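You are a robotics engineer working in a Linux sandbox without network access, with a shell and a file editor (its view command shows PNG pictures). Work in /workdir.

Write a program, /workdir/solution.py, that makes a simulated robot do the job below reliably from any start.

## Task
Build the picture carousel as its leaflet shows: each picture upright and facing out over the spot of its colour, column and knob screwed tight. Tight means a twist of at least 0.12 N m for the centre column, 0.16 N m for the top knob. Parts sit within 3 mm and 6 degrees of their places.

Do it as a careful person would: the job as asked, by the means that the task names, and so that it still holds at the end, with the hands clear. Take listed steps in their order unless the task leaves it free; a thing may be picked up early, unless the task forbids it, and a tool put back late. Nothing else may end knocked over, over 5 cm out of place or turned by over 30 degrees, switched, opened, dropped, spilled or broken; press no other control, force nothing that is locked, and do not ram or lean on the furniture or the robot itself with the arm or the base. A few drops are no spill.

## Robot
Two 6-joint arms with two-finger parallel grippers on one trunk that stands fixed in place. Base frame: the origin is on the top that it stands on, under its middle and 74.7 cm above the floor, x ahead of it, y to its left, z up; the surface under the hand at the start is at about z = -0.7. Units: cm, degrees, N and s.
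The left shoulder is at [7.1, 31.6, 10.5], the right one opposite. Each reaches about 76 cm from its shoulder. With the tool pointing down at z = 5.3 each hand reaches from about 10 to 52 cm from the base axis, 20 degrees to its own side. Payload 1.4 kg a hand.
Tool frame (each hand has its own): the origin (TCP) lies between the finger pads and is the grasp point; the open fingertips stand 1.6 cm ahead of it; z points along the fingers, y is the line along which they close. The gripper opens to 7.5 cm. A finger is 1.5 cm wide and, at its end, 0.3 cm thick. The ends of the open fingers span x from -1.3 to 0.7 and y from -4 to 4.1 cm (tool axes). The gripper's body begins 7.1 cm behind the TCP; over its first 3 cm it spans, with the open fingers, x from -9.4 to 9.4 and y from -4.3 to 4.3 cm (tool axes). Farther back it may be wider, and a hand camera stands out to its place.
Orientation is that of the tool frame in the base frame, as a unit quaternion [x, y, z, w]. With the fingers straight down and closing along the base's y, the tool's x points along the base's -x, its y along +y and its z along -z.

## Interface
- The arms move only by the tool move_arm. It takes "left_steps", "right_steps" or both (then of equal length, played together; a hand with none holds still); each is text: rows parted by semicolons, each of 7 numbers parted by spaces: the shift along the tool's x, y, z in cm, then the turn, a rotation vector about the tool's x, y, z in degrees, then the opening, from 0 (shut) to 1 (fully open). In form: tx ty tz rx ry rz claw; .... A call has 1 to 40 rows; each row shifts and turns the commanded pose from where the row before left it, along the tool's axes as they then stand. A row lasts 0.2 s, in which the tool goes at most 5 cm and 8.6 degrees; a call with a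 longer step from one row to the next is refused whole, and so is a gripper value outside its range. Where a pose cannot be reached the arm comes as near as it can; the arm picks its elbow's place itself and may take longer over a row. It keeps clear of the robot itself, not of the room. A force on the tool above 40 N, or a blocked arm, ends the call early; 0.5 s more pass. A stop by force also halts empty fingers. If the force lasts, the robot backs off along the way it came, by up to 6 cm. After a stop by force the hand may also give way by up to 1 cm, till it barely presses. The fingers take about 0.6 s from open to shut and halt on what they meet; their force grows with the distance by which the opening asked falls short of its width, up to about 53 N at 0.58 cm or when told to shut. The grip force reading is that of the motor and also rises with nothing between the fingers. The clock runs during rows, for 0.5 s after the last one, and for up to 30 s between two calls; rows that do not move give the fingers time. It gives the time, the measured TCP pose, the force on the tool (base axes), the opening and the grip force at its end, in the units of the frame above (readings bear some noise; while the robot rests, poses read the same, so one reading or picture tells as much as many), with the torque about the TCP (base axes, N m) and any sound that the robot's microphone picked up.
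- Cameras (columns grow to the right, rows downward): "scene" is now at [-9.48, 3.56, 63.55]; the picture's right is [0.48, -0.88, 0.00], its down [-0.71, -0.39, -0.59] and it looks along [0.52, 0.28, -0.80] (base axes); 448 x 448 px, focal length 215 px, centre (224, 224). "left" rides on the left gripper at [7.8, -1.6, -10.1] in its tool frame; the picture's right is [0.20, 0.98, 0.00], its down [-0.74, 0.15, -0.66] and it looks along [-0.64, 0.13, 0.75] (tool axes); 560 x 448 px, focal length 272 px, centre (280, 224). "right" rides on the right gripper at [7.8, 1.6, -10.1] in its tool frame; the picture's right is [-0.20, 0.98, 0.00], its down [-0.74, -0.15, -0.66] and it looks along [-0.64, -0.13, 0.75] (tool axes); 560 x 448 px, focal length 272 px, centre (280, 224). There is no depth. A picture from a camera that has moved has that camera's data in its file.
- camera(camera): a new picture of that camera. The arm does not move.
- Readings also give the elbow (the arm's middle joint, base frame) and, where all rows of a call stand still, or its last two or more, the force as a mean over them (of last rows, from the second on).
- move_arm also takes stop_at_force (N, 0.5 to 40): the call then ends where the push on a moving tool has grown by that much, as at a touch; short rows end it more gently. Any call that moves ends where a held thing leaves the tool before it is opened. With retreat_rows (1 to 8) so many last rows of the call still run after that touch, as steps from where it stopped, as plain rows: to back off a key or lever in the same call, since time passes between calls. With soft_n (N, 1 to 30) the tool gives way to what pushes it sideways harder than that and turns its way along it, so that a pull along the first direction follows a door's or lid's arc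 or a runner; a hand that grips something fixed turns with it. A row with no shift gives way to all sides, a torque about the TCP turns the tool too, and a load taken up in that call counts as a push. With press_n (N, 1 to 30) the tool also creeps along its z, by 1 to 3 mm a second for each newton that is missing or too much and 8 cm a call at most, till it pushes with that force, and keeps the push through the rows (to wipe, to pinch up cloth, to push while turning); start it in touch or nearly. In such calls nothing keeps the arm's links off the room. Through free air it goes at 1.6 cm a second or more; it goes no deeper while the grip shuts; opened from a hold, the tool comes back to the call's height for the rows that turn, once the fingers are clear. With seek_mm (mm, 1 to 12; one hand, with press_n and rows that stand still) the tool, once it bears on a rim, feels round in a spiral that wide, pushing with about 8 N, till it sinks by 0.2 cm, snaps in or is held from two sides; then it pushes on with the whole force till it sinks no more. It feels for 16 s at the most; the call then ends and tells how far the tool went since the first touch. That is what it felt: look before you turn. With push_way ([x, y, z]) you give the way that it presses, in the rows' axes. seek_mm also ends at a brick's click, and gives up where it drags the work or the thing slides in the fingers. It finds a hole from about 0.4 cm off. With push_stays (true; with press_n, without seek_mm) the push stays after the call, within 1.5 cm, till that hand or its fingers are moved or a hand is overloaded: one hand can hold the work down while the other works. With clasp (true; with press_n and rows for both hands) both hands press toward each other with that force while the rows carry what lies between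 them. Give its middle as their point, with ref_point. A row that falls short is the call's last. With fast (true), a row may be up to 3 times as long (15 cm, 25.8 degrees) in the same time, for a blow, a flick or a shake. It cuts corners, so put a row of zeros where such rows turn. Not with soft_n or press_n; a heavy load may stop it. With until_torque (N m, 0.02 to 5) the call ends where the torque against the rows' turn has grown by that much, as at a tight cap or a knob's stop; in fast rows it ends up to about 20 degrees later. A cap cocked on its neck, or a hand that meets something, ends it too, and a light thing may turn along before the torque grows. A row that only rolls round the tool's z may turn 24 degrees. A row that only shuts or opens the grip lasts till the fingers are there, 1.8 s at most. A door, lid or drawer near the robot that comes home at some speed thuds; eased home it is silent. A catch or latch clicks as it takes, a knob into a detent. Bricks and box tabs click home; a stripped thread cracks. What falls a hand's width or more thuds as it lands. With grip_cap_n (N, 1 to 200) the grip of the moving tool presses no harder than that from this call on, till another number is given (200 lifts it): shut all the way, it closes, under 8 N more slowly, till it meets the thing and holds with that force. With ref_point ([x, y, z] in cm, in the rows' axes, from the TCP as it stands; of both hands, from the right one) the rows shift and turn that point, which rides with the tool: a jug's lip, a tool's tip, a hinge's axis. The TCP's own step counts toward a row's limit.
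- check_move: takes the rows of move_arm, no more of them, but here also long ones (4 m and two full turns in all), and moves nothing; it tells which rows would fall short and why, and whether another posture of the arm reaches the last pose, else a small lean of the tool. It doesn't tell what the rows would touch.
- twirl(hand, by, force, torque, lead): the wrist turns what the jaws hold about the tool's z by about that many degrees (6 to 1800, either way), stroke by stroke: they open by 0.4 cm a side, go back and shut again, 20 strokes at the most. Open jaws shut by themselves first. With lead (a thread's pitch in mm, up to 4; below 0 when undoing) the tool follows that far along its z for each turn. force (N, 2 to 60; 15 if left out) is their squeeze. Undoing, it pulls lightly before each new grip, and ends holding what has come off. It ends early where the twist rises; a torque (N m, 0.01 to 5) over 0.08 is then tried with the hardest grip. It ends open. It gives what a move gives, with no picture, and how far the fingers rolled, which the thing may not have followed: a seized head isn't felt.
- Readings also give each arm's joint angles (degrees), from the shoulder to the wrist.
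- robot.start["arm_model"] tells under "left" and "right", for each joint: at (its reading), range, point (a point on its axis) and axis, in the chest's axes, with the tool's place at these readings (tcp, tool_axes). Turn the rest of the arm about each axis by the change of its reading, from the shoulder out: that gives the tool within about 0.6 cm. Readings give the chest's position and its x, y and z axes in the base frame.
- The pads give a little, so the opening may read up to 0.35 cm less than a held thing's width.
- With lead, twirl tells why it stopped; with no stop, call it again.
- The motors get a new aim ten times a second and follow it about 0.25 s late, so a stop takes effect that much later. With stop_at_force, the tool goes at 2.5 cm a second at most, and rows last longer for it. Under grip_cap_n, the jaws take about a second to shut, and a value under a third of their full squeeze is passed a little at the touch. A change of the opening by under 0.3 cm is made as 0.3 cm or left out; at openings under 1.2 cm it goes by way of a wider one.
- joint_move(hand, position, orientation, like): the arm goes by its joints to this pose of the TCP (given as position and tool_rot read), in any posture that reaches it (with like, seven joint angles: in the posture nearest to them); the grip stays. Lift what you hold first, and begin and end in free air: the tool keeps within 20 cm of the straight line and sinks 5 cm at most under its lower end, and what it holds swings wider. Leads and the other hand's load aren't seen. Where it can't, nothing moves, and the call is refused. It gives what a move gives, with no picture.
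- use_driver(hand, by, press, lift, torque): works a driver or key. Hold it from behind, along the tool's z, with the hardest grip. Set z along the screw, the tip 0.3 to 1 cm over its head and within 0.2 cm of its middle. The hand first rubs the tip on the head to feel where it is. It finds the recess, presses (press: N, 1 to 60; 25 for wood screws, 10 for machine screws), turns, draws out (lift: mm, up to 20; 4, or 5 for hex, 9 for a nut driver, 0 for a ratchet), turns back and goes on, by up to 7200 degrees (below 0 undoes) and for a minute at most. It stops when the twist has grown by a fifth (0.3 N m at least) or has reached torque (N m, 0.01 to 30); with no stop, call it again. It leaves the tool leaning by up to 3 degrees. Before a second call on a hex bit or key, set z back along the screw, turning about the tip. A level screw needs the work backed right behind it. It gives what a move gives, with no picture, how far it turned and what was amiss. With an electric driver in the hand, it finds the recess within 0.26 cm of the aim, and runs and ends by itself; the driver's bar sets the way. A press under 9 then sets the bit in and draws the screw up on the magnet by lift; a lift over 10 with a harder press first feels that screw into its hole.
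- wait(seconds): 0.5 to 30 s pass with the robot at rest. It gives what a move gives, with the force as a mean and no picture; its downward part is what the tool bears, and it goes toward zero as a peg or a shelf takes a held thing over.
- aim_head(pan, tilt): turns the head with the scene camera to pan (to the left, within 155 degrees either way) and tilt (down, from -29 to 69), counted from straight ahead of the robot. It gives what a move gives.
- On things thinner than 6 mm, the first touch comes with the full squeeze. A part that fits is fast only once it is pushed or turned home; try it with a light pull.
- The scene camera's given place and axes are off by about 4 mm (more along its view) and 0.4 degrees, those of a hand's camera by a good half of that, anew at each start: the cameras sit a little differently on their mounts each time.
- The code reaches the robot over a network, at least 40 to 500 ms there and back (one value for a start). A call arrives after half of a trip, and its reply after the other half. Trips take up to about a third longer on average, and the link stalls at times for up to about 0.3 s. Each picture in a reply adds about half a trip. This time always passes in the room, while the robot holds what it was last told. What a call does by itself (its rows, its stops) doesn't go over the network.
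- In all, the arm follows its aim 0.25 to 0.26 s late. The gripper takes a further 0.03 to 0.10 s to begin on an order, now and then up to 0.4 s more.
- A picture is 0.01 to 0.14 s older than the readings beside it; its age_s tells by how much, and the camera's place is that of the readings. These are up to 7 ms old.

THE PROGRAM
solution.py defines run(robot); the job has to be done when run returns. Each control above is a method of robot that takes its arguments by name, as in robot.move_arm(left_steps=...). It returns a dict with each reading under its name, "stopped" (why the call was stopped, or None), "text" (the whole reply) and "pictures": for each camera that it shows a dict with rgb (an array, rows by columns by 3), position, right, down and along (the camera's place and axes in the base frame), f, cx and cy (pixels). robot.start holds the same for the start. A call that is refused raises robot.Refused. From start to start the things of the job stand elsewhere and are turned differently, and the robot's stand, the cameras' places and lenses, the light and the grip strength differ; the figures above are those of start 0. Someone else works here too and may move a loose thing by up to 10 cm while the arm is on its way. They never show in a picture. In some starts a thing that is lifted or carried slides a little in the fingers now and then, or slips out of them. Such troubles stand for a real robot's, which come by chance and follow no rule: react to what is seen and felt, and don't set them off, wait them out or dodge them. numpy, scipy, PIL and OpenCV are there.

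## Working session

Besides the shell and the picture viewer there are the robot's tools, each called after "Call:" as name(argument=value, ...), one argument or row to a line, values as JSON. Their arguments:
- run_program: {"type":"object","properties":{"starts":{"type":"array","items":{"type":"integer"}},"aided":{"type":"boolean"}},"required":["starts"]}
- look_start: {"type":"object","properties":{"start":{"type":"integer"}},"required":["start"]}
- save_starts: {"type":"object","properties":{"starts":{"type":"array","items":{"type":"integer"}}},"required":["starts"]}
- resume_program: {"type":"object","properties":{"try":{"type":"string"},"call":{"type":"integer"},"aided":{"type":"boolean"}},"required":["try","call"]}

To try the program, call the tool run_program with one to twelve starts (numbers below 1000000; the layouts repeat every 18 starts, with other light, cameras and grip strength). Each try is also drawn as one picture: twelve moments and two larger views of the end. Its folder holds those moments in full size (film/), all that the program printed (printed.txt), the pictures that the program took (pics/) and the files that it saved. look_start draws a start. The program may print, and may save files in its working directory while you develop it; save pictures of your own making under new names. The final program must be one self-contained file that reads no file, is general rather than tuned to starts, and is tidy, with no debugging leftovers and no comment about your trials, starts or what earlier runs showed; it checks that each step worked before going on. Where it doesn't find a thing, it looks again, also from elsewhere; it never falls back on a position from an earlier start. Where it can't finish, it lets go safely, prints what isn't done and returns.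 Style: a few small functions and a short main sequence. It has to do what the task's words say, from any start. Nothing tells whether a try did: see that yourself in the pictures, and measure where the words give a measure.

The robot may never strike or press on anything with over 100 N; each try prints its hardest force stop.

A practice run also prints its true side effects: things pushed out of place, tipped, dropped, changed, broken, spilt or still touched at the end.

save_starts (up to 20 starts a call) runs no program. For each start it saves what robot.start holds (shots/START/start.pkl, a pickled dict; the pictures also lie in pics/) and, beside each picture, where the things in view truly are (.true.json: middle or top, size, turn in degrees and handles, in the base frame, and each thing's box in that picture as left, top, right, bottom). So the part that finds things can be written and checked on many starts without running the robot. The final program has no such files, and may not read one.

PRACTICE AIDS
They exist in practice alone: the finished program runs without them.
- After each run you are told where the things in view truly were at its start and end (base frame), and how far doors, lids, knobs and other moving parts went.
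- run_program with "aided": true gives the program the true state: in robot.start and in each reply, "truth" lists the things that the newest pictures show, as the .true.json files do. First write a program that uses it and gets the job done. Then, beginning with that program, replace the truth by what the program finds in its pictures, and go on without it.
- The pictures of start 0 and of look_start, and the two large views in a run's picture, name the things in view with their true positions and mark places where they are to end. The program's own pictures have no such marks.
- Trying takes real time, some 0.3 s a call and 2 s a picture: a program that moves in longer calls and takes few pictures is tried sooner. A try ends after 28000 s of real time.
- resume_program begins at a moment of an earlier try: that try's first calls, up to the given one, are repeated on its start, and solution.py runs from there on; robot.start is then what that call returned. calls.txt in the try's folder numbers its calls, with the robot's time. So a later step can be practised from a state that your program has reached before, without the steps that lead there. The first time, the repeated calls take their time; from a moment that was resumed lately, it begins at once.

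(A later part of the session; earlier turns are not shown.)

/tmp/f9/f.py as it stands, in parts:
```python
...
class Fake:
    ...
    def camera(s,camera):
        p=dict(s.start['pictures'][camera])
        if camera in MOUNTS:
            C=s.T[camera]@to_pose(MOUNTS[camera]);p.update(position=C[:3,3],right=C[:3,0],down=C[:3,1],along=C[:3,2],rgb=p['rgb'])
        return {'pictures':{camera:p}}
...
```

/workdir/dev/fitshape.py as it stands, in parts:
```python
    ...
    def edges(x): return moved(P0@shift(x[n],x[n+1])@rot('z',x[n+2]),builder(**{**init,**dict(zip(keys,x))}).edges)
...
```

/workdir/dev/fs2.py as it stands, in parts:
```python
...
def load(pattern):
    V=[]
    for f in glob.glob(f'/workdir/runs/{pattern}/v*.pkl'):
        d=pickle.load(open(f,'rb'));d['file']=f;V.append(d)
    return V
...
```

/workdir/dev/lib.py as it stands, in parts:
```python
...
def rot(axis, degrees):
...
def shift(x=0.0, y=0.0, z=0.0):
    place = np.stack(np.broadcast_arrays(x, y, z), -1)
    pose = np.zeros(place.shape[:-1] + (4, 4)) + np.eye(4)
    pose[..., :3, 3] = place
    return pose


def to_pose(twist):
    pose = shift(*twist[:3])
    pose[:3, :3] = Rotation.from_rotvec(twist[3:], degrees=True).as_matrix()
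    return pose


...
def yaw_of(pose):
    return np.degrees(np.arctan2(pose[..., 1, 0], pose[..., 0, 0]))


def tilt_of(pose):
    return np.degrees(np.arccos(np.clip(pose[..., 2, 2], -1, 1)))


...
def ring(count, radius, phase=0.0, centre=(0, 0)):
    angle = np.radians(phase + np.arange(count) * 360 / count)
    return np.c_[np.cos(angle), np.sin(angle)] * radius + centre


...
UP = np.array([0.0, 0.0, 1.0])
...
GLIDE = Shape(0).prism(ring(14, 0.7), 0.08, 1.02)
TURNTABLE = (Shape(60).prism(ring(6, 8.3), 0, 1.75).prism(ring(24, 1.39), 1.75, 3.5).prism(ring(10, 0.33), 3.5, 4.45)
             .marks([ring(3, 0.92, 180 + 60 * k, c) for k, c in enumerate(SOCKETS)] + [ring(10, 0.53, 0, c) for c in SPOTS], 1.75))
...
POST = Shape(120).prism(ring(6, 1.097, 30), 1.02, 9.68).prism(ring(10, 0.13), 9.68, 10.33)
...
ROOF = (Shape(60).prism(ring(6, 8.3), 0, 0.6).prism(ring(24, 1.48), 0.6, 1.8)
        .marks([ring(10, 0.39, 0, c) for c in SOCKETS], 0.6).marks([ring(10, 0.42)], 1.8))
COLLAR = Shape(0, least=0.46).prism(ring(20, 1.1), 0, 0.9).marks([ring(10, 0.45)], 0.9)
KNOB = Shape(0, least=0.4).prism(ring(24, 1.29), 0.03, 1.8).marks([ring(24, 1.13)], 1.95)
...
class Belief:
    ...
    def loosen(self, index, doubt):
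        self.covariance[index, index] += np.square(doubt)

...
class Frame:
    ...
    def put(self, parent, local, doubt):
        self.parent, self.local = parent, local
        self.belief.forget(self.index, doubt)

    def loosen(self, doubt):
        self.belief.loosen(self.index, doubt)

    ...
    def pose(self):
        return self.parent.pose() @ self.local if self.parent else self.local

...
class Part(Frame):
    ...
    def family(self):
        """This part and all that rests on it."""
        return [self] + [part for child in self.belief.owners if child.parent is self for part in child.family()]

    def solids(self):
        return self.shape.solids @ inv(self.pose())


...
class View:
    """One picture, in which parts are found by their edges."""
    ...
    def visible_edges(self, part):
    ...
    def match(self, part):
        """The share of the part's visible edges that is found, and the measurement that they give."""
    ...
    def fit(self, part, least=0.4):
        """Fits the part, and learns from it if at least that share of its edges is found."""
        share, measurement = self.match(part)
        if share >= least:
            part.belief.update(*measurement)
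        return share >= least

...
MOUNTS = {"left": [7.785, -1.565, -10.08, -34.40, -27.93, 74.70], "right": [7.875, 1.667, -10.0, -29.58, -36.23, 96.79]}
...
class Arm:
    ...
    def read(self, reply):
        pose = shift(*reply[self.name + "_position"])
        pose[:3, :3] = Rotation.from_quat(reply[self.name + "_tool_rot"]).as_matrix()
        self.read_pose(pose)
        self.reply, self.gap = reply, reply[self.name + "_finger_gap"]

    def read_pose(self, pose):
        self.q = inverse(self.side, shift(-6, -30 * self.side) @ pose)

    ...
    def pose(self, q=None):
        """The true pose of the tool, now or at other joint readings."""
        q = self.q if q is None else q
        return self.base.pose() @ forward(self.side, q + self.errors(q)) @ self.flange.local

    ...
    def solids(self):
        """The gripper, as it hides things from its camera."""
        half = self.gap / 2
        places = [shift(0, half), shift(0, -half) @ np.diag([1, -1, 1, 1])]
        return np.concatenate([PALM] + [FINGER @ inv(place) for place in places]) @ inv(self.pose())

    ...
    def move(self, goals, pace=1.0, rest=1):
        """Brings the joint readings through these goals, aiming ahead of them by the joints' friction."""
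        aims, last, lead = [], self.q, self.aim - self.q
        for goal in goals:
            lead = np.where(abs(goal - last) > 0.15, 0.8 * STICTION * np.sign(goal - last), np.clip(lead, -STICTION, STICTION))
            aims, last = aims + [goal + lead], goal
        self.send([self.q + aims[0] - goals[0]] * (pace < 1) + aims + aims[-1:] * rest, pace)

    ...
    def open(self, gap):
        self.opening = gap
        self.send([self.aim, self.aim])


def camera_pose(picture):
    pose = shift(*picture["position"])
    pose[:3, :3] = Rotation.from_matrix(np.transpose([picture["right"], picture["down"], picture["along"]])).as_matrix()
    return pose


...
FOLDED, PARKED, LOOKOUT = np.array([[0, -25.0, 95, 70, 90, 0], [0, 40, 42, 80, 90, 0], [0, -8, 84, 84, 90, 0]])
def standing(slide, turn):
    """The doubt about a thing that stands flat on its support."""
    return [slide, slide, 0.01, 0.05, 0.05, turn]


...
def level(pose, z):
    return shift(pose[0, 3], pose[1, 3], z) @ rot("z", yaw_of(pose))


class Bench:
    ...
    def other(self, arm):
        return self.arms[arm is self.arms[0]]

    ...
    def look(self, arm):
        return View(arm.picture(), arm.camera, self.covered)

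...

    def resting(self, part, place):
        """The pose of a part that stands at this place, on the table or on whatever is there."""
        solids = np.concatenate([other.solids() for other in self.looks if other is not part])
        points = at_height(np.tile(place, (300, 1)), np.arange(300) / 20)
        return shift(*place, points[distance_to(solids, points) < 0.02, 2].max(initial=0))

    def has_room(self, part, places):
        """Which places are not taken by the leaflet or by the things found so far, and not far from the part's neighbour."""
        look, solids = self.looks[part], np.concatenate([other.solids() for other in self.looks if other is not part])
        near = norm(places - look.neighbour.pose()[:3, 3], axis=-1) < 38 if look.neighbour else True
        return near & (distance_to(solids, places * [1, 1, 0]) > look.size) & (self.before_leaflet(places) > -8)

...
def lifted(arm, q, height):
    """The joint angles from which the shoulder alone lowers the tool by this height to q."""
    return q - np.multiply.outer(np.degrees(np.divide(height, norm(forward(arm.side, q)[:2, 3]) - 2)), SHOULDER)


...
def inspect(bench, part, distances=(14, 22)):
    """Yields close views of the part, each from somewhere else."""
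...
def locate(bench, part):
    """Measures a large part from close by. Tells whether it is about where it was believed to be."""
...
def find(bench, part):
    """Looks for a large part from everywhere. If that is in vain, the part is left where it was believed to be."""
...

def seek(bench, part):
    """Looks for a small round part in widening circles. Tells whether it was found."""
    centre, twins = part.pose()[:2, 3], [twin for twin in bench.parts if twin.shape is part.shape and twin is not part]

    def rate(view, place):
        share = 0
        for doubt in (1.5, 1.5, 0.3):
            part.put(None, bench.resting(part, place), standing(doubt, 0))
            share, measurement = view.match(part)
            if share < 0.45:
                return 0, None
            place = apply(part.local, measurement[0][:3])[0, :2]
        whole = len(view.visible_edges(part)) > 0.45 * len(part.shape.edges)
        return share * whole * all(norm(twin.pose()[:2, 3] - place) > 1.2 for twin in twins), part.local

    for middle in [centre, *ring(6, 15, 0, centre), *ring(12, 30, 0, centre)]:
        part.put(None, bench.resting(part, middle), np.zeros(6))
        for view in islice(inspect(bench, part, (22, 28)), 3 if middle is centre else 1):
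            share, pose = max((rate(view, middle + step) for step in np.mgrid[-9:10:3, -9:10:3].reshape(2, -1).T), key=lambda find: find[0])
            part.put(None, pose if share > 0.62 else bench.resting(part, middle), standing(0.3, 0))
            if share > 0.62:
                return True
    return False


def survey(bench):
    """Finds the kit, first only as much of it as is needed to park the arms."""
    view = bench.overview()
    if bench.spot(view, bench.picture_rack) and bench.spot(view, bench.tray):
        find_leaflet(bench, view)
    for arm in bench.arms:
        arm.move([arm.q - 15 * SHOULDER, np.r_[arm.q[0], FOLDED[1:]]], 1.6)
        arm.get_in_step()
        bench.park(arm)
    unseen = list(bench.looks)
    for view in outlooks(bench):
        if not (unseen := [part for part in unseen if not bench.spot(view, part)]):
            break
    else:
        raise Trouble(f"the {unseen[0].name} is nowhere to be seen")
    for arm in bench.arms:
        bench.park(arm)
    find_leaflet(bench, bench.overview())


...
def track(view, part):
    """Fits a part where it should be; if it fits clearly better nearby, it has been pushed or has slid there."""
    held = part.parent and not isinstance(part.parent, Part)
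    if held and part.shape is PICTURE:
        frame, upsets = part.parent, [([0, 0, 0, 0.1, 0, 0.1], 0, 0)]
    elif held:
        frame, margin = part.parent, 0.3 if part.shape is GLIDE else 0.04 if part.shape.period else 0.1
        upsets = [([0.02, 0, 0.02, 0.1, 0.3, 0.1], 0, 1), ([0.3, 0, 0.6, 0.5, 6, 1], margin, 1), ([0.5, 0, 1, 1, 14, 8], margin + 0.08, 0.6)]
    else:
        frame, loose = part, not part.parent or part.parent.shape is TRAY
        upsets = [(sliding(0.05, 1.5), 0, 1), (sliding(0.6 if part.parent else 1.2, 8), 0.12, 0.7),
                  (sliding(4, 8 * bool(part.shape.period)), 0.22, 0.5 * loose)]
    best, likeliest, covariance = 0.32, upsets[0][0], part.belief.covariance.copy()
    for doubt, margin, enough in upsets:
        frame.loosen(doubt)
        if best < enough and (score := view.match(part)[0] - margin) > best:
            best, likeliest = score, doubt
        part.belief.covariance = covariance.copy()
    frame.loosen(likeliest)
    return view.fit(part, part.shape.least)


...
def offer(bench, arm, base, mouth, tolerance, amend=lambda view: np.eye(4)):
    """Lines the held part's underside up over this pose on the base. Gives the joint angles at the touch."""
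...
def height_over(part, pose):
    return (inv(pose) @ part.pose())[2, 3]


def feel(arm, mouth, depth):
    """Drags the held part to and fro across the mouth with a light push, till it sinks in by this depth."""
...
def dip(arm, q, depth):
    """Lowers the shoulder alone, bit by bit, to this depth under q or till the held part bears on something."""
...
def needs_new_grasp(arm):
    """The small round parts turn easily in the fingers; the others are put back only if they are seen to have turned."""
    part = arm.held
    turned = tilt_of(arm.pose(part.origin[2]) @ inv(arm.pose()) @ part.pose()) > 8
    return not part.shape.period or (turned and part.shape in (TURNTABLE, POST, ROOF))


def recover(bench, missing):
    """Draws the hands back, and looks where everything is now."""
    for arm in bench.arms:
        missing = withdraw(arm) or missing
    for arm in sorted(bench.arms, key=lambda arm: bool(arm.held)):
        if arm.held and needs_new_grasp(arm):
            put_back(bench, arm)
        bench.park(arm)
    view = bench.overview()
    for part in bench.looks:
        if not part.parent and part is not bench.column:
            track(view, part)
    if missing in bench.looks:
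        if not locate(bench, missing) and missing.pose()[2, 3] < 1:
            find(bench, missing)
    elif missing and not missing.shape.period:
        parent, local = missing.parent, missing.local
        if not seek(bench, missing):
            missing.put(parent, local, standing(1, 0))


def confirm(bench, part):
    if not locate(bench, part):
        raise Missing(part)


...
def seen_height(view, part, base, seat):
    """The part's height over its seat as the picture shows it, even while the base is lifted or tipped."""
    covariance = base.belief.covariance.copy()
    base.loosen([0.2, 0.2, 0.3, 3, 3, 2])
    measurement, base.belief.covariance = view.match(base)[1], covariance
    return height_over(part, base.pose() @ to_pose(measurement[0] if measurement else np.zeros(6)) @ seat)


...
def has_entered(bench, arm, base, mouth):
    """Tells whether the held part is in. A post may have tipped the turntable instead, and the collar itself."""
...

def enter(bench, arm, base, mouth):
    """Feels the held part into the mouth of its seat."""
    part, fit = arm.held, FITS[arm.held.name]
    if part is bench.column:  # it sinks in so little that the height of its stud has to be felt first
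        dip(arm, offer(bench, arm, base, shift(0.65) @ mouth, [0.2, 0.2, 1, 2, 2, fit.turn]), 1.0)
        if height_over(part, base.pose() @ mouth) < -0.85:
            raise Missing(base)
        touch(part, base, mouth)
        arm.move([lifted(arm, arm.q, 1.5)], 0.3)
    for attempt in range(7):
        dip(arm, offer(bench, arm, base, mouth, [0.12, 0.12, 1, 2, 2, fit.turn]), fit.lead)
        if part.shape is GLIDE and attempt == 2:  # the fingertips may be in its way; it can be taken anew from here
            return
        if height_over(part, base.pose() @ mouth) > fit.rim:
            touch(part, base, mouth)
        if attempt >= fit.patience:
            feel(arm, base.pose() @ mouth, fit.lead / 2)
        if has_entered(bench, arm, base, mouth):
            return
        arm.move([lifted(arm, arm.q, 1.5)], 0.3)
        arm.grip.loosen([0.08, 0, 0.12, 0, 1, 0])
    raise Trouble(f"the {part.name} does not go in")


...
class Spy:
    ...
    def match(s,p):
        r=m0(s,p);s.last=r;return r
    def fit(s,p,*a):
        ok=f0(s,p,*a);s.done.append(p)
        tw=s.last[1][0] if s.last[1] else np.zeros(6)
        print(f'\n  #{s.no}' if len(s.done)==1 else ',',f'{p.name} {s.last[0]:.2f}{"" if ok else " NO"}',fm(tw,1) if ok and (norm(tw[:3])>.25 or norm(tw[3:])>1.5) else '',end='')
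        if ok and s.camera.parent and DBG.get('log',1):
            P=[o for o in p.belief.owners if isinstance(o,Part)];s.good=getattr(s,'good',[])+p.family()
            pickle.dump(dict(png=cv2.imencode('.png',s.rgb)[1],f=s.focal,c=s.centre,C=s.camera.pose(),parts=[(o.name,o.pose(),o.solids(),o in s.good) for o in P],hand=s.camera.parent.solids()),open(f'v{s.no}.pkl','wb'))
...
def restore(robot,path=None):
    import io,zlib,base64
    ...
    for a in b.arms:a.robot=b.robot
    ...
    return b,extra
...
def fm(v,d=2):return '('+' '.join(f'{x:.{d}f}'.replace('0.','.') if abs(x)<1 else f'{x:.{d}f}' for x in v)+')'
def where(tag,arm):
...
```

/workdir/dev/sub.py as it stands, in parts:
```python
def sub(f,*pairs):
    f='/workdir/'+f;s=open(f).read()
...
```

View /workdir/v/m.png

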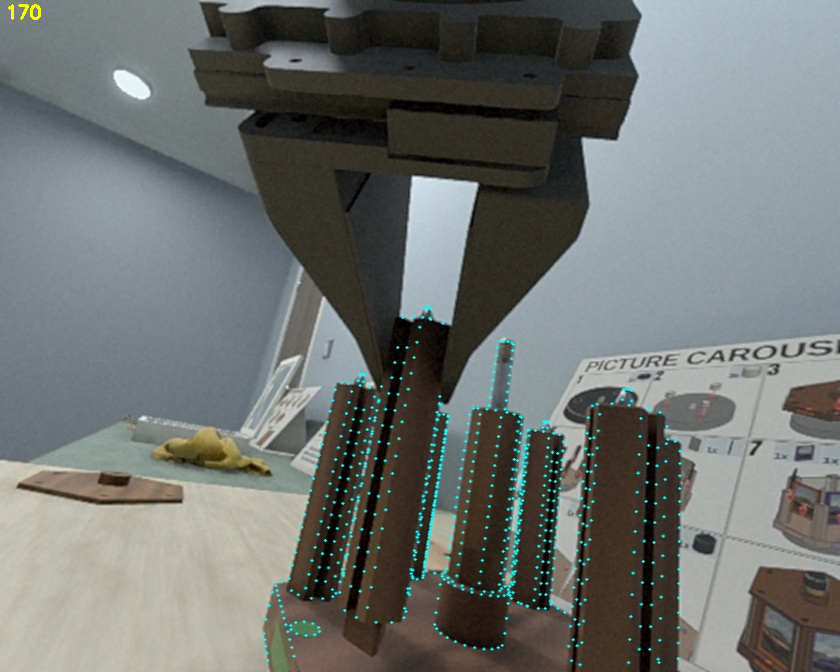

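```bash
cd /workdir; python3 - <<'E'
import re,glob,numpy as np
R={}
for f in sorted(glob.glob('/workdir/runs/03[5-9]*/out.txt')+glob.glob('/workdir/runs/04*/out.txt')):
    for seg in open(f).read().split('\nTAKE ')[1:]:
        for m in re.finditer(r'SEEN (\S+)',seg):
            R.setdefault(seg.split()[0],[]).append(float(re.match(r'-?[\d.]+',m[1])[0]))
for k,v in R.items():print(k,len(v),np.median(v),[x for x in sorted(v) if x>-.6 or k=='knob'] if k!='knob' else np.histogram(v,[-1,0,.1,.14,.18,.22,.3,.4,2])[0])
E
cd dev; python3 - <<'E'
from lib import *
import glob,json
def test(run,ck,n0,n1):
    d=f'../runs/{run}';b,_=restore(None,f'{d}/{ck}')
    F=sorted([f for f in glob.glob(d+'/pics/*.json') if 'true' not in f and '/000' not in f],key=lambda f:int(f.split('/')[-1].split('_')[0]))
    V=pickle.load(open(f'{d}/v{n0}.pkl','rb'));a=b.arms[0]
    P=[o for o in b.belief.owners if isinstance(o,Part)]
    def pic(i):
        x=json.load(open(F[i]));x['rgb']=cv2.imread(F[i][:-4]+'png')[...,::-1].copy();a.read_pose(camera_pose(x)@inv(to_pose(MOUNTS['left'])));a.aim=a.q;return x
    pic(n0);G=a.camera.pose()@inv(V['C'])
    b.turntable.put(None,G@V['parts'][P.index(b.turntable)][1],standing(.05,1))
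    post=min(b.posts,key=lambda p:norm((V['parts'][P.index(p)][1]@[0,0,8.5,1]-a.pose()[:,3])))
    post.put(a,inv(a.pose())@G@V['parts'][P.index(post)][1],np.zeros(6));a.gap=1.86
    v=View(pic(n1),a.camera,b.covered);T=b.turntable;cov=b.belief.covariance.copy();o=''
    seat=level(inv(T.pose())@post.pose(),1.75)
    for D in ([0.2,0.2,0.3,3,3,2],[.4,.4,.8,5,5,3]):
        T.loosen(D);s,m=v.match(T);b.belief.covariance=cov.copy()
        o+=f' {s:.2f} {fm(m[0],1)} seen {height_over(post,T.pose()@to_pose(m[0])@seat):.2f}'
    print(run,n1,f'{height_over(post,T.pose()@seat):.2f}',o)
last=lambda r:sorted([f.split('/')[-1] for f in glob.glob(f'../runs/{r}/c[0-9]*.pkl')],key=lambda s:int(s[1:-4]))[-1]
for a,c in ((117,119),(117,118),(113,114),(115,116)):test('041_start243',last('041_start243'),a,c)
for a,c in ((170,171),(172,173),(175,176)):test('041_start261',last('041_start261'),a,c)
E
```

```text
knob 43 -0.04 [29  6  0  0  0  0  2  6]
post 235 -0.89 [-0.59, -0.57, -0.56, -0.56, -0.54, -0.53, -0.52, -0.52, -0.5, -0.48, -0.41, -0.4, -0.26, -0.25, -0.23, 0.69]
collar 34 -1.38 []
041_start243 119 0.34  0.65 (.2 .0 .3 -4.8 .4 .0) seen -0.45 0.65 (.2 .0 .3 -4.8 .4 .0) seen -0.45
041_start243 118 -0.57  0.57 (.2 .0 .0 1.1 1.6 .4) seen -0.39 0.57 (.2 .0 .0 1.1 1.6 .4) seen -0.39
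041_start243 114 0.96  0.64 (-.1 -.0 .1 .0 .0 -1.1) seen 0.89 0.64 (-.1 -.0 .1 .0 .0 -1.1) seen 0.89
041_start243 116 1.39  0.58 (-.1 -.0 .1 .3 .1 .8) seen 1.28 0.58 (-.1 -.0 .1 .2 .0 .7) seen 1.26
041_start261 171 1.50  0.61 (.1 -.1 .1 -.2 .1 -2.2) seen 1.43 0.61 (.1 -.1 .1 -.2 .1 -2.2) seen 1.43
041_start261 173 1.76  0.60 (-.1 .1 .0 .1 -.2 -.5) seen 1.77 0.61 (-.1 .2 .0 -.0 .3 -1.4) seen 1.71
041_start261 176 1.79  0.63 (-.0 .2 .1 .0 .2 -3.5) seen 1.67 0.63 (-.0 .2 .1 -.0 .2 -3.5) seen 1.66
```

```bash
cd /workdir/dev; python3 - <<'E'
from sub import sub
s=open('../src/f_cell.py').read()
i,j=s.index('    def resting('),s.index('    def has_room(')
s=s[:i]+'''    def resting(self, part, place, yaw=0):
        """The pose of a part that has fallen at this place, onto the table and whatever is there."""
        radius = norm(part.shape.edges[:, 0, :2], axis=1).max() - 0.6
        under = np.concatenate([ring(60, share * radius) for share in np.linspace(0.05, 1, 20)])
        planes = np.concatenate([other.solids() for other in self.parts if other not in (part, self.leaflet)])
        tops = -(planes[..., :2] @ (under + place).T + planes[..., 3:]) / planes[..., 2:3].clip(1e-3)
        ground = np.where(planes[..., 2:3] > -0.5, tops, np.inf).min(1).max(0).clip(0)
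        facets = ConvexHull(np.r_[np.c_[under, ground], [-20 * UP]]).equations
        *normal, offset = max(facets[facets[:, 2] > 1e-3], key=lambda facet: facet[3] / facet[2])
        return to_pose([*place, -offset / normal[2], *np.degrees(np.cross(UP, normal))]) @ rot("z", yaw)

'''+s[j:]
i,j=s.index('def seek('),s.index('def survey(')
s=s[:i]+'''def settle(bench, view, part, place):
    """Fits a fallen part near this place. Gives the share of its edges that is found, and its pose."""
    pose, share, period = shift(*place), 0, part.shape.period
    for doubt in (1.5, 1.5, 0.3):
        part.put(None, bench.resting(part, pose[:2, 3], yaw_of(pose)), standing(doubt, doubt * period / 6))
        part.loosen(np.multiply([0, 0, 0.2, 1.5, 1.5, 0], period > 0))
        share, measurement = view.match(part)
        if share < (0.3 if period else 0.45):
            return 0, None
        pose = part.local @ to_pose(measurement[0])
    whole = len(view.visible_edges(part)) > (0.3 if period else 0.45) * len(part.shape.edges)
    alone = all(twin is part or norm((twin.pose() - pose)[:2, 3]) > 1.2 for twin in bench.parts if twin.shape is part.shape)
    return share * whole * alone, pose


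def seek(bench, part):
    """Looks in widening circles for a part that may have fallen. If that is in vain, it is left where it was believed to be."""
    centre, parent, local, doubt = part.pose()[:2, 3], part.parent, part.local, standing(1, part.shape.period / 12)
    for middle in [centre, *ring(6, 15, 0, centre), *ring(12, 30, 0, centre)]:
        part.put(None, bench.resting(part, middle), np.zeros(6))
        for view in islice(inspect(bench, part, (22, 28)), 3 if middle is centre else 1):
            places = middle + np.mgrid[-9:10:3, -9:10:3].reshape(2, -1).T
            share, pose = max((settle(bench, view, part, place) for place in places), key=lambda find: find[0])
            if share > 0.62:
                return part.put(None, pose, [0.3, 0.3, 0.1, 1, 1, 2] if part.shape.period else standing(0.3, 0))
            part.put(None, bench.resting(part, middle), np.zeros(6))
    return part.put(parent, local, doubt)


'''+s[j:]
open('../src/f_cell.py','w').write(s)
sub('src/g_hand.py','margin + 0.08, 0.6)]','margin + 0.08, 0.45)]')
s=open('../src/h_job.py').read()
i,j=s.index('    if missing in bench.looks:'),s.index('def confirm(')
s=s[:i]+'''    if missing and may_have_fallen(missing):
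        seek(bench, missing)
    elif missing in bench.looks and not locate(bench, missing) and missing.pose()[2, 3] < 1:
        find(bench, missing)
    if may_have_fallen(bench.turntable):  # it may have pushed the foot, and will hide it again
        locate(bench, bench.foot)


'''+s[j:]
open('../src/h_job.py','w').write(s)
sub('src/h_job.py','''    """The small round parts turn easily in the fingers; the others are put back only if they are seen to have turned."""
''','''    """Parts that are held by a round side turn easily in the fingers; with others it has to be seen."""
''','''    return not part.shape.period or (turned and part.shape in (TURNTABLE, POST, ROOF))
''','''    return part.shape in (GLIDE, TURNTABLE, COLLAR, KNOB) or (turned and part.shape in (POST, ROOF))


def may_have_fallen(part):
    """Tells whether it is a small round part, or a bare plate that has been lifted."""
    return not part.shape.period or (part.shape in (TURNTABLE, ROOF) and part.origin and part.family() == [part])
''',
'''    for attempt in range(7):
        dip(arm, offer(bench, arm, base, mouth, [0.12, 0.12, 1, 2, 2, fit.turn]), fit.lead)
''','''    for attempt, turn in enumerate((0, 0, 0, -1.9, 1.9, -3.3, 3.3)):  # feeling cannot search the way that the turntable turns along
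        aim = shift(*(rot("z", turn) @ mouth - mouth)[:3, 3]) @ mouth
        dip(arm, offer(bench, arm, base, aim, [0.12, 0.12, 1, 2, 2, fit.turn]), fit.lead)
''','''            feel(arm, base.pose() @ mouth, fit.lead / 2)
        if has_entered(bench, arm, base, mouth):
            return
        arm.move([lifted(arm, arm.q, 1.5)], 0.3)
''','''            feel(arm, base.pose() @ aim, fit.lead / 2)
        if has_entered(bench, arm, base, mouth) or not comes_off(bench, arm, base, mouth):
            return
''','''def enter(bench, arm, base, mouth):''','''def comes_off(bench, arm, base, mouth):
    """Lifts the held part off the mouth. A post that takes the turntable along is in after all, and is lowered again."""
    q = arm.q
    arm.move([lifted(arm, q, 1.5)], 0.3)
    stuck = arm.held.shape is POST and seen_height(bench.look(arm), arm.held, base, mouth) < -0.1
    if stuck:
        arm.move([q], 0.2)
    return not stuck


def enter(bench, arm, base, mouth):''')
E
sh go.sh e13 -; cat > rp.py <<'E'
from lib import *
import glob,json
def load(run,ck=-1):
    d=f'../runs/{run}';C=sorted([f.split('/')[-1] for f in glob.glob(f'{d}/c[0-9]*.pkl')],key=lambda s:int(s[1:-4]))
    b,_=restore(None,f'{d}/{C[ck]}')
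    F=sorted([f for f in glob.glob(d+'/pics/*.json') if 'true' not in f and '/000' not in f],key=lambda f:int(f.split('/')[-1].split('_')[0]))
    def view(i):
        x=json.load(open(F[i]));x['rgb']=cv2.imread(F[i][:-4]+'png')[...,::-1].copy()
        if 'scene' in F[i]:return View(x,b.head,b.covered)
        a=b.arms['right' in F[i]];o=b.other(a);o.q=o.aim=np.r_[-125,PARKED[1:]]
        a.read_pose(camera_pose(x)@inv(to_pose(MOUNTS[a.name])));a.aim=a.q;a.gap=7.5
        return View(x,a.camera,b.covered)
    return b,view
E
python3 - <<'E'
from rp import *
for run,ck,name,mid,idx in (('041_start198',-1,'turntable',(25,17),(47,48,50,52)),('041_start203',-4,'roof',(40,42),(218,)),('040_start171',0,'glide',(43,3),(22,))):
    b,view=load(run,ck);p=getattr(b,name) if name!='glide' else b.glides[0]
    for i in idx:
        v=view(i);t=time.time()
        R=sorted((settle(b,v,p,mid+s) for s in np.mgrid[-9:10:3,-9:10:3].reshape(2,-1).T),key=lambda r:-r[0])
        print(i,round(time.time()-t),[(round(float(s),2),fm(P[:3,3],1),int(tilt_of(P)),int(yaw_of(P))%60) for s,P in R[:3] if s],sum(s>.62 for s,_ in R))
E
```

```text
47 38 [(0.87, '(26.9 19.2 1.6)', 11, 9), (0.87, '(26.9 19.2 1.6)', 11, 9), (0.87, '(26.9 19.2 1.6)', 11, 9)] 20
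48 38 [(0.84, '(26.8 19.3 1.5)', 11, 9), (0.84, '(26.8 19.3 1.5)', 11, 9), (0.84, '(26.8 19.3 1.5)', 11, 9)] 27
50 39 [(0.81, '(27.2 18.9 1.5)', 11, 9), (0.81, '(27.2 18.9 1.5)', 11, 9), (0.81, '(27.2 18.9 1.5)', 11, 9)] 22
52 42 [(0.76, '(27.1 19.1 1.7)', 11, 9), (0.76, '(27.1 19.1 1.7)', 11, 9), (0.76, '(27.1 19.1 1.7)', 11, 9)] 21
218 29 [(0.84, '(37.7 47.0 -.0)', 0, 10), (0.84, '(37.7 47.0 -.0)', 0, 9), (0.84, '(37.7 47.0 -.0)', 0, 9)] 25
22 2 [(0.84, '(43.1 3.4 .6)', 0, 0), (0.84, '(43.1 3.4 .6)', 0, 0), (0.81, '(43.1 3.4 .6)', 0, 0)] 7
```

```bash
cd /workdir; wc -l src/*; cat src/f_cell.py
```

```text
  129 src/a_math.py
   69 src/b_shape.py
   35 src/c_parts.py
  244 src/d_see.py
  177 src/e_arm.py
  321 src/f_cell.py
  279 src/g_hand.py
  507 src/h_job.py
 1761 total
# ---------------------------------------------------------------- the bench

# A paint is a middle and a spread of log(red / green), log(blue / green) and log(brightness).
BLACK = (-0.03, 0.05, -1.5), (0.1, 0.1, 0.35)
PLATE_WOOD = (0.31, -0.22, -1.0), (0.1, 0.15, 0.5)
ROD_WOOD = (0.42, -0.55, -1.9), (0.18, 0.35, 0.6)
PURPLE = (0.22, 0.34, -1.0), (0.12, 0.14, 0.5)
BLUE = (-0.27, 0.27, -1.0), (0.12, 0.12, 0.35)
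# How a thing on the table is found: its paint, the height and size of a patch of that, the share of its edges that
# has to show and, if other kits hold things much like it, the thing near which it is sought.
Look = namedtuple("Look", "paint height size least neighbour", defaults=[None])
NOWHERE = shift(0, 0, -500)
FOLDED, PARKED, LOOKOUT = np.array([[0, -25.0, 95, 70, 90, 0], [0, 40, 42, 80, 90, 0], [0, -8, 84, 84, 90, 0]])


def standing(slide, turn):
    """The doubt about a thing that stands flat on its support."""
    return [slide, slide, 0.01, 0.05, 0.05, turn]


def sliding(slide, turn):
    return [slide, slide, 0, 0, 0, turn]


def level(pose, z):
    return shift(pose[0, 3], pose[1, 3], z) @ rot("z", yaw_of(pose))


class Bench:
    """The robot and the kit: where everything is, and how the arms get round it."""

    def __init__(self, robot):
        self.robot, self.belief, self.parts, self.glide_heading = robot, Belief(), [], 0
        self.arms = [Arm(robot, self.belief, name) for name in MOUNTS]
        self.head = Frame(self.belief, None, shift(0, 0, 0.5) @ camera_pose(robot.start["pictures"]["scene"]), [0.4, 0.5, 0.7, 0.4, 0.4, 0.4])
        self.leaflet = self.add("leaflet", LEAFLET, None, shift(90))
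        self.foot, self.turntable = self.add("foot", FOOT), self.add("turntable", TURNTABLE)
        self.column, self.roof = self.add("column", COLUMN), self.add("roof", ROOF)
        self.tray, self.post_rack = self.add("tray", TRAY), self.add("post rack", POST_RACK)
        self.picture_rack = self.add("picture rack", PICTURE_RACK)
        self.glides = [self.add("glide", GLIDE, self.tray, shift(0, y, 0.4)) for y in (7.7, 4.1, 0.5)]
        self.collar = self.add("collar", COLLAR, self.tray, shift(0, -3.3, 0.4))
        self.knob = self.add("knob", KNOB, self.tray, shift(0, -7.5, 0.4))
        self.posts = [self.add("post", POST, self.post_rack, shift(*hole, 0.6) @ rot("z", -60)) for hole in HOLES]
        self.pictures = [self.add("picture", PICTURE, self.picture_rack, shift(*slot, 0.4) @ rot("z", -90)) for slot in SLOTS]
        self.looks = {self.picture_rack: Look(PURPLE, 6, 3, 0.45), self.turntable: Look(PLATE_WOOD, 0.4, 4, 0.57),
                      self.roof: Look(PLATE_WOOD, 0.4, 4, 0.55), self.post_rack: Look(ROD_WOOD, 5, 4, 0.4),
                      self.foot: Look(BLACK, 1, 3, 0.5), self.tray: Look(BLUE, 0.4, 3, 0.5, self.picture_rack),
                      self.column: Look(ROD_WOOD, 3.5, 0.8, 0.45, self.post_rack)}

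    def add(self, name, shape, parent=None, local=NOWHERE):
        self.parts.append(Part(self.belief, name, shape, parent, local, standing(0.05, 1)))
        return self.parts[-1]

    def other(self, arm):
        return self.arms[arm is self.arms[0]]

    def before_leaflet(self, points):
        """How far the points lie before the leaflet's plane, near which the wall and other leaflets stand."""
        return -apply(inv(self.leaflet.pose()), points)[..., 0]

    def covered(self, points, camera):
        eye, own = camera.pose()[:3, 3], [arm for arm in self.arms if arm is camera.parent]
        covered = hidden(points, eye, np.concatenate([thing.solids() for thing in self.parts + own]))
        for centres, radii in [arm.balls() for arm in self.arms if arm not in own]:
            rays = unit(points - eye)
            along = np.clip((centres - eye) @ rays.T, 0, norm(points - eye, axis=1))
            covered |= (norm(eye + along[..., None] * rays - centres[:, None], axis=2) < radii[:, None]).any(0)
        return covered

    def look(self, arm):
        return View(arm.picture(), arm.camera, self.covered)

    def overview(self):
        self.head.loosen([0.1] * 6)
        return View(self.robot.camera(camera="scene")["pictures"]["scene"], self.head, self.covered)

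    def resting(self, part, place, yaw=0):
        """The pose of a part that has fallen at this place, onto the table and whatever is there."""
        radius = norm(part.shape.edges[:, 0, :2], axis=1).max() - 0.6
        under = np.concatenate([ring(60, share * radius) for share in np.linspace(0.05, 1, 20)])
        planes = np.concatenate([other.solids() for other in self.parts if other not in (part, self.leaflet)])
        tops = -(planes[..., :2] @ (under + place).T + planes[..., 3:]) / planes[..., 2:3].clip(1e-3)
        ground = np.where(planes[..., 2:3] > -0.5, tops, np.inf).min(1).max(0).clip(0)
        facets = ConvexHull(np.r_[np.c_[under, ground], [-20 * UP]]).equations
        *normal, offset = max(facets[facets[:, 2] > 1e-3], key=lambda facet: facet[3] / facet[2])
        return to_pose([*place, -offset / normal[2], *np.degrees(np.cross(UP, normal))]) @ rot("z", yaw)

    def has_room(self, part, places):
        """Which places are not taken by the leaflet or by the things found so far, and not far from the part's neighbour."""
        look, solids = self.looks[part], np.concatenate([other.solids() for other in self.looks if other is not part])
        near = norm(places - look.neighbour.pose()[:3, 3], axis=-1) < 38 if look.neighbour else True
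        return near & (distance_to(solids, places * [1, 1, 0]) > look.size) & (self.before_leaflet(places) > -8)

    def spot(self, view, part):
        """Looks for a part all over the free bench: fits it wherever its colour shows, and keeps the best fit."""
        paint, height, size, least, _ = self.looks[part]
        part.put(None, NOWHERE, np.zeros(6))
        places = at_height(np.mgrid[0:90:1.0, -75:105:1.0].reshape(2, -1).T, height)
        places = places[view.shows(places) & self.has_room(part, places)]
        if not len(places):
            return False
        likeness, edges, finds = view.likeness(paint, places, size), part.shape.edges, []
        for _ in range(12):
            place, colour = places[likeness.argmax()], likeness.max()
            likeness[norm(places - place, axis=1) < 3 + size] = 0
            part.put(None, shift(*place[:2]), standing(1 + 0.7 * size, part.shape.period / 4))
            for _ in range(2):
                share, measurement = view.match(part)
                if measurement:
                    part.put(None, level(part.local @ to_pose(measurement[0]), 0), standing(0.7, 4))
            seen = view.shows(apply(part.local, edges[edges[:, 3, 2] > edges[:, 3, 2].max() - 0.1, 0])).mean()
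            finds.append(((share * min(1, seen / 0.5) + 0.3 * colour) * self.has_room(part, part.local[:3, 3]), part.local))
        score, pose = max(finds, key=lambda find: find[0])
        part.put(None, shift(*pose[:3, 3]) @ rot("z", wrap(yaw_of(pose), part.shape.period)), standing(1.5, 8))
        if score < 0.42 or not view.fit(part, least) or not self.has_room(part, part.local[:3, 3]):
            part.put(None, NOWHERE, np.zeros(6))
        return part.local is not NOWHERE

    def clearance(self, arm, q, gap, skip=(), loaded=False, shyness=0.7):
        """The least distance from the hand and its load to anything else, for each set of joint angles."""
        centres, radii = arm.hand_balls(q, gap)
        if loaded and arm.held:
            load = load_of(arm.held, inv(arm.pose()) @ arm.held.pose())
            centres, radii = np.concatenate([centres, apply(arm.pose(q), load)], -2), np.r_[radii, np.full(len(load), 0.1)]
        solids = np.concatenate([part.solids() for part in self.parts if part not in skip and part is not arm.held])
        distance = np.min([distance_to(solids, centres), centres[..., 2], self.before_leaflet(centres) + 10], 0) - radii
        limbs, sizes = arm.limb_balls(q)
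        own = norm(centres[..., None, :] - limbs[..., None, :7, :], axis=-1) - radii[:, None] - sizes[:7] - shyness
        least = np.where(own.min((-1, -2)) > 0, distance.min(-1), -1)
        mast = np.linspace(np.zeros(3), self.head.pose()[:3, 3], 14), np.linspace(1.5, 6, 14)
        others, other_radii = mast if self.other(arm) in skip else map(np.concatenate, zip(mast, self.other(arm).balls()))
        apart = norm(np.concatenate([centres, limbs], -2)[..., None, :] - others, axis=-1) - np.r_[radii, sizes][:, None] - other_radii - 3
        return np.minimum(least, apart.min((-1, -2)))

    def route(self, arm, goal):
        """A clear way to the goal: the shoulder lifts the arm as far as needed, and lowers it again."""
        lifts = sorted([(a, b) for a in (0, 9, 18, 28, 42) for b in (0, 9, 18, 28, 42)], key=sum)
        ways = [[arm.q - a * SHOULDER, goal - b * SHOULDER] for a, b in lifts]
        ways += [[a, np.r_[a[0], posture[1:]], np.r_[b[0], posture[1:]], b] for a, b in ways for posture in (FOLDED, a, b)]
        for margin, shyness in ((2.0, 0.6), (2.0, -0.8), (0.8, -0.8)):
            for way in ways:
                path = np.concatenate([np.linspace(a, b, int(abs(b - a).max() / 2.5) + 2) for a, b in zip(way, way[1:])])
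                if path[:, 1].min() > LOWEST[1] and self.clearance(arm, path, arm.opening, loaded=True, shyness=shyness).min() > margin:
                    return way + [goal]
        return None

    def travel(self, arm, goal):
        way = self.route(arm, goal)
        if not way:
            raise Trouble(f"there is no clear way for the {arm.name} arm")
        way = [q for q, last in zip(way, [arm.q] + way) if abs(q - last).max() > 1e-6]
        self.belief.loosen(arm.index[:6], DRIFT)
        arm.move(way, 1.0 if arm.held else 1.6, rest=2)
        if not arm.in_step:
            arm.get_in_step()

    def park(self, arm):
        """Folds the arm and swings it out of the way, as far as the wall allows."""
        for heading in (-125, -90, 0):
            goal = np.r_[heading, PARKED[1:]] if heading else FOLDED
            if self.before_leaflet(arm.hand_balls(np.linspace(FOLDED, goal, 12), FULL_GAP)[0]).min() > 12 or heading == 0:
                if abs(goal - arm.q).max() > 4:
                    self.travel(arm, goal)
                return


def load_of(part, pose):
    """Points that stand for a part with this pose in the hand."""
    return apply(pose, part.shape.edges[::len(part.shape.edges) // 125 + 1, 0])


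def effort(q):
    """How awkward these joint angles are; without end beyond the joints' ranges."""
    cost = (q[..., 5] / 100) ** 2 + ((q[..., 4] - 90) / 45) ** 2 + np.exp((q[..., 3] - HIGHEST[3]) / 2) + np.exp((LOWEST[2] - q[..., 2]) / 6)
    return np.where(((q > LOWEST) & (q < HIGHEST)).all(-1), cost, np.inf)


def lifted(arm, q, height):
    """The joint angles from which the shoulder alone lowers the tool by this height to q."""
    return q - np.multiply.outer(np.degrees(np.divide(height, norm(forward(arm.side, q)[:2, 3]) - 2)), SHOULDER)


def blindness(bench, arm, poses, points, skip):
    """For each pose of the tool, the share of the points that parts hide from its camera."""
    eyes = (poses @ arm.camera.local)[..., :3, 3]
    solids = np.concatenate([part.solids() for part in bench.parts if part not in skip])
    return np.mean([hidden(eyes.reshape(-1, 3), point, solids) for point in points], 0).reshape(eyes.shape[:-1])


def viewpoint(bench, arm, part, used=(), distances=(14,)):
    """Joint angles from which the hand's camera sees the part, unlike those used before; or None."""
    points = np.concatenate([load_of(member, member.pose()) for member in part.family()])
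    middle = (points.min(0) + points.max(0)) / 2
    turn, pitch, roll, far = np.reshape(np.meshgrid(range(-40, 41, 20), range(10, 61, 10), range(-60, 61, 30), distances), (4, -1))
    poses = shift(*middle) @ rot("z", arm.bearing(middle) + turn) @ rot("y", 180 - pitch) @ rot("z", roll) @ shift(0.8 * (far - 15), 0, -14)
    q = arm.solve(poses)
    cost = 0.5 * effort(q) + (pitch / 45) ** 2 + far / 30 + 5 * blindness(bench, arm, poses, points[::len(points) // 10 + 1], part.family())
    for before in used:
        cost += 1.5 * np.exp(-(((q - before)[:, 3:] / [40, 25, 60]) ** 2).sum(1))
    for best in np.argsort(cost)[:np.isfinite(cost).sum()]:
        if bench.clearance(arm, lifted(arm, q[best], [0, 4]), FULL_GAP, loaded=True).min() > 2.5 and bench.route(arm, q[best]):
            return q[best]
    return None


def find_leaflet(bench, view):
    """The leaflet stands behind the tray, leaning back."""
    bench.leaflet.put(None, bench.tray.pose() @ shift(8, 18) @ rot("y", 29), [3, 5, 1.5, 2, 2, 3])
    return view.fit(bench.leaflet)


def outlooks(bench):
    """Yields views of the bench: the scene camera's, those of the hands as they swing over it, and some behind the posts."""
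    yield bench.overview()
    for arm in bench.arms:
        for heading in (-75, -40, -5, 30):
            bench.park(bench.other(arm))
            if bench.route(arm, np.r_[heading, LOOKOUT[1:]]):
                bench.travel(arm, np.r_[heading, LOOKOUT[1:]])
                yield bench.look(arm)
    yield from inspect(bench, bench.post_rack, (22,))


def inspect(bench, part, distances=(14, 22)):
    """Yields close views of the part, each from somewhere else."""
    for arm in sorted(bench.arms, key=lambda arm: (bool(arm.held), arm.distance(part.pose()))):
        used, arm.opening = [], 0 if arm.held else FULL_GAP
        bench.park(bench.other(arm))
        while len(used) < 3 and (q := viewpoint(bench, arm, part, used, distances)) is not None:
            used.append(q)
            bench.travel(arm, q)
            yield bench.look(arm)


def locate(bench, part):
    """Measures a large part from close by. Tells whether it is about where it was believed to be."""
    for view in inspect(bench, part):
        part.loosen(sliding(2, part.shape.period / 3 if part in (bench.foot, bench.column) else 8))
        if view.fit(part, bench.looks[part].least):
            return part is not bench.column or bench.has_room(part, part.pose()[:3, 3])
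    return False


def find(bench, part):
    """Looks for a large part from everywhere. If that is in vain, the part is left where it was believed to be."""
    pose = part.pose()
    for view in outlooks(bench):
        if bench.spot(view, part) and locate(bench, part):
            return
    part.put(None, pose, standing(1, 5))


def settle(bench, view, part, place):
    """Fits a fallen part near this place. Gives the share of its edges that is found, and its pose."""
    pose, share, period = shift(*place), 0, part.shape.period
    for doubt in (1.5, 1.5, 0.3):
        part.put(None, bench.resting(part, pose[:2, 3], yaw_of(pose)), standing(doubt, doubt * period / 6))
        part.loosen(np.multiply([0, 0, 0.2, 1.5, 1.5, 0], period > 0))
        share, measurement = view.match(part)
        if share < (0.3 if period else 0.45):
            return 0, None
        pose = part.local @ to_pose(measurement[0])
    whole = len(view.visible_edges(part)) > (0.3 if period else 0.45) * len(part.shape.edges)
    alone = all(twin is part or norm((twin.pose() - pose)[:2, 3]) > 1.2 for twin in bench.parts if twin.shape is part.shape)
    return share * whole * alone, pose


def seek(bench, part):
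    """Looks in widening circles for a part that may have fallen. If that is in vain, it is left where it was believed to be."""
    centre, parent, local, doubt = part.pose()[:2, 3], part.parent, part.local, standing(1, part.shape.period / 12)
    for middle in [centre, *ring(6, 15, 0, centre), *ring(12, 30, 0, centre)]:
        part.put(None, bench.resting(part, middle), np.zeros(6))
        for view in islice(inspect(bench, part, (22, 28)), 3 if middle is centre else 1):
            places = middle + np.mgrid[-9:10:3, -9:10:3].reshape(2, -1).T
            share, pose = max((settle(bench, view, part, place) for place in places), key=lambda find: find[0])
            if share > 0.62:
                return part.put(None, pose, [0.3, 0.3, 0.1, 1, 1, 2] if part.shape.period else standing(0.3, 0))
            part.put(None, bench.resting(part, middle), np.zeros(6))
    return part.put(parent, local, doubt)


def survey(bench):
    """Finds the kit, first only as much of it as is needed to park the arms."""
    view = bench.overview()
    if bench.spot(view, bench.picture_rack) and bench.spot(view, bench.tray):
        find_leaflet(bench, view)
    for arm in bench.arms:
        arm.move([arm.q - 15 * SHOULDER, np.r_[arm.q[0], FOLDED[1:]]], 1.6)
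        arm.get_in_step()
        bench.park(arm)
    unseen = list(bench.looks)
    for view in outlooks(bench):
        if not (unseen := [part for part in unseen if not bench.spot(view, part)]):
            break
    else:
        raise Trouble(f"the {unseen[0].name} is nowhere to be seen")
    for arm in bench.arms:
        bench.park(arm)
    find_leaflet(bench, bench.overview())


def calibrate(bench, arm):
    """Looks at the large parts from varied postures, which teaches the filter the arm's errors."""
    large = [bench.turntable, bench.foot, bench.roof, bench.picture_rack, bench.post_rack, bench.tray]
    near = sorted(large[:4], key=lambda part: arm.distance(part.pose()))
    used = []
    for part in [near[0], near[0], near[1], near[0], near[2], near[1], near[0]]:
        q = viewpoint(bench, arm, part, used)
        if q is not None:
            used.append(q)
            bench.travel(arm, q)
            view = bench.look(arm)
            view.fit(arm.fingers, 0.55)
            if view.fit(part, 0.5):
                for other in large:
                    if other is not part and view.shows(apply(other.pose(), other.shape.edges[:, 0])).mean() > 0.35:
                        view.fit(other, 0.5)
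    bench.park(arm)
```

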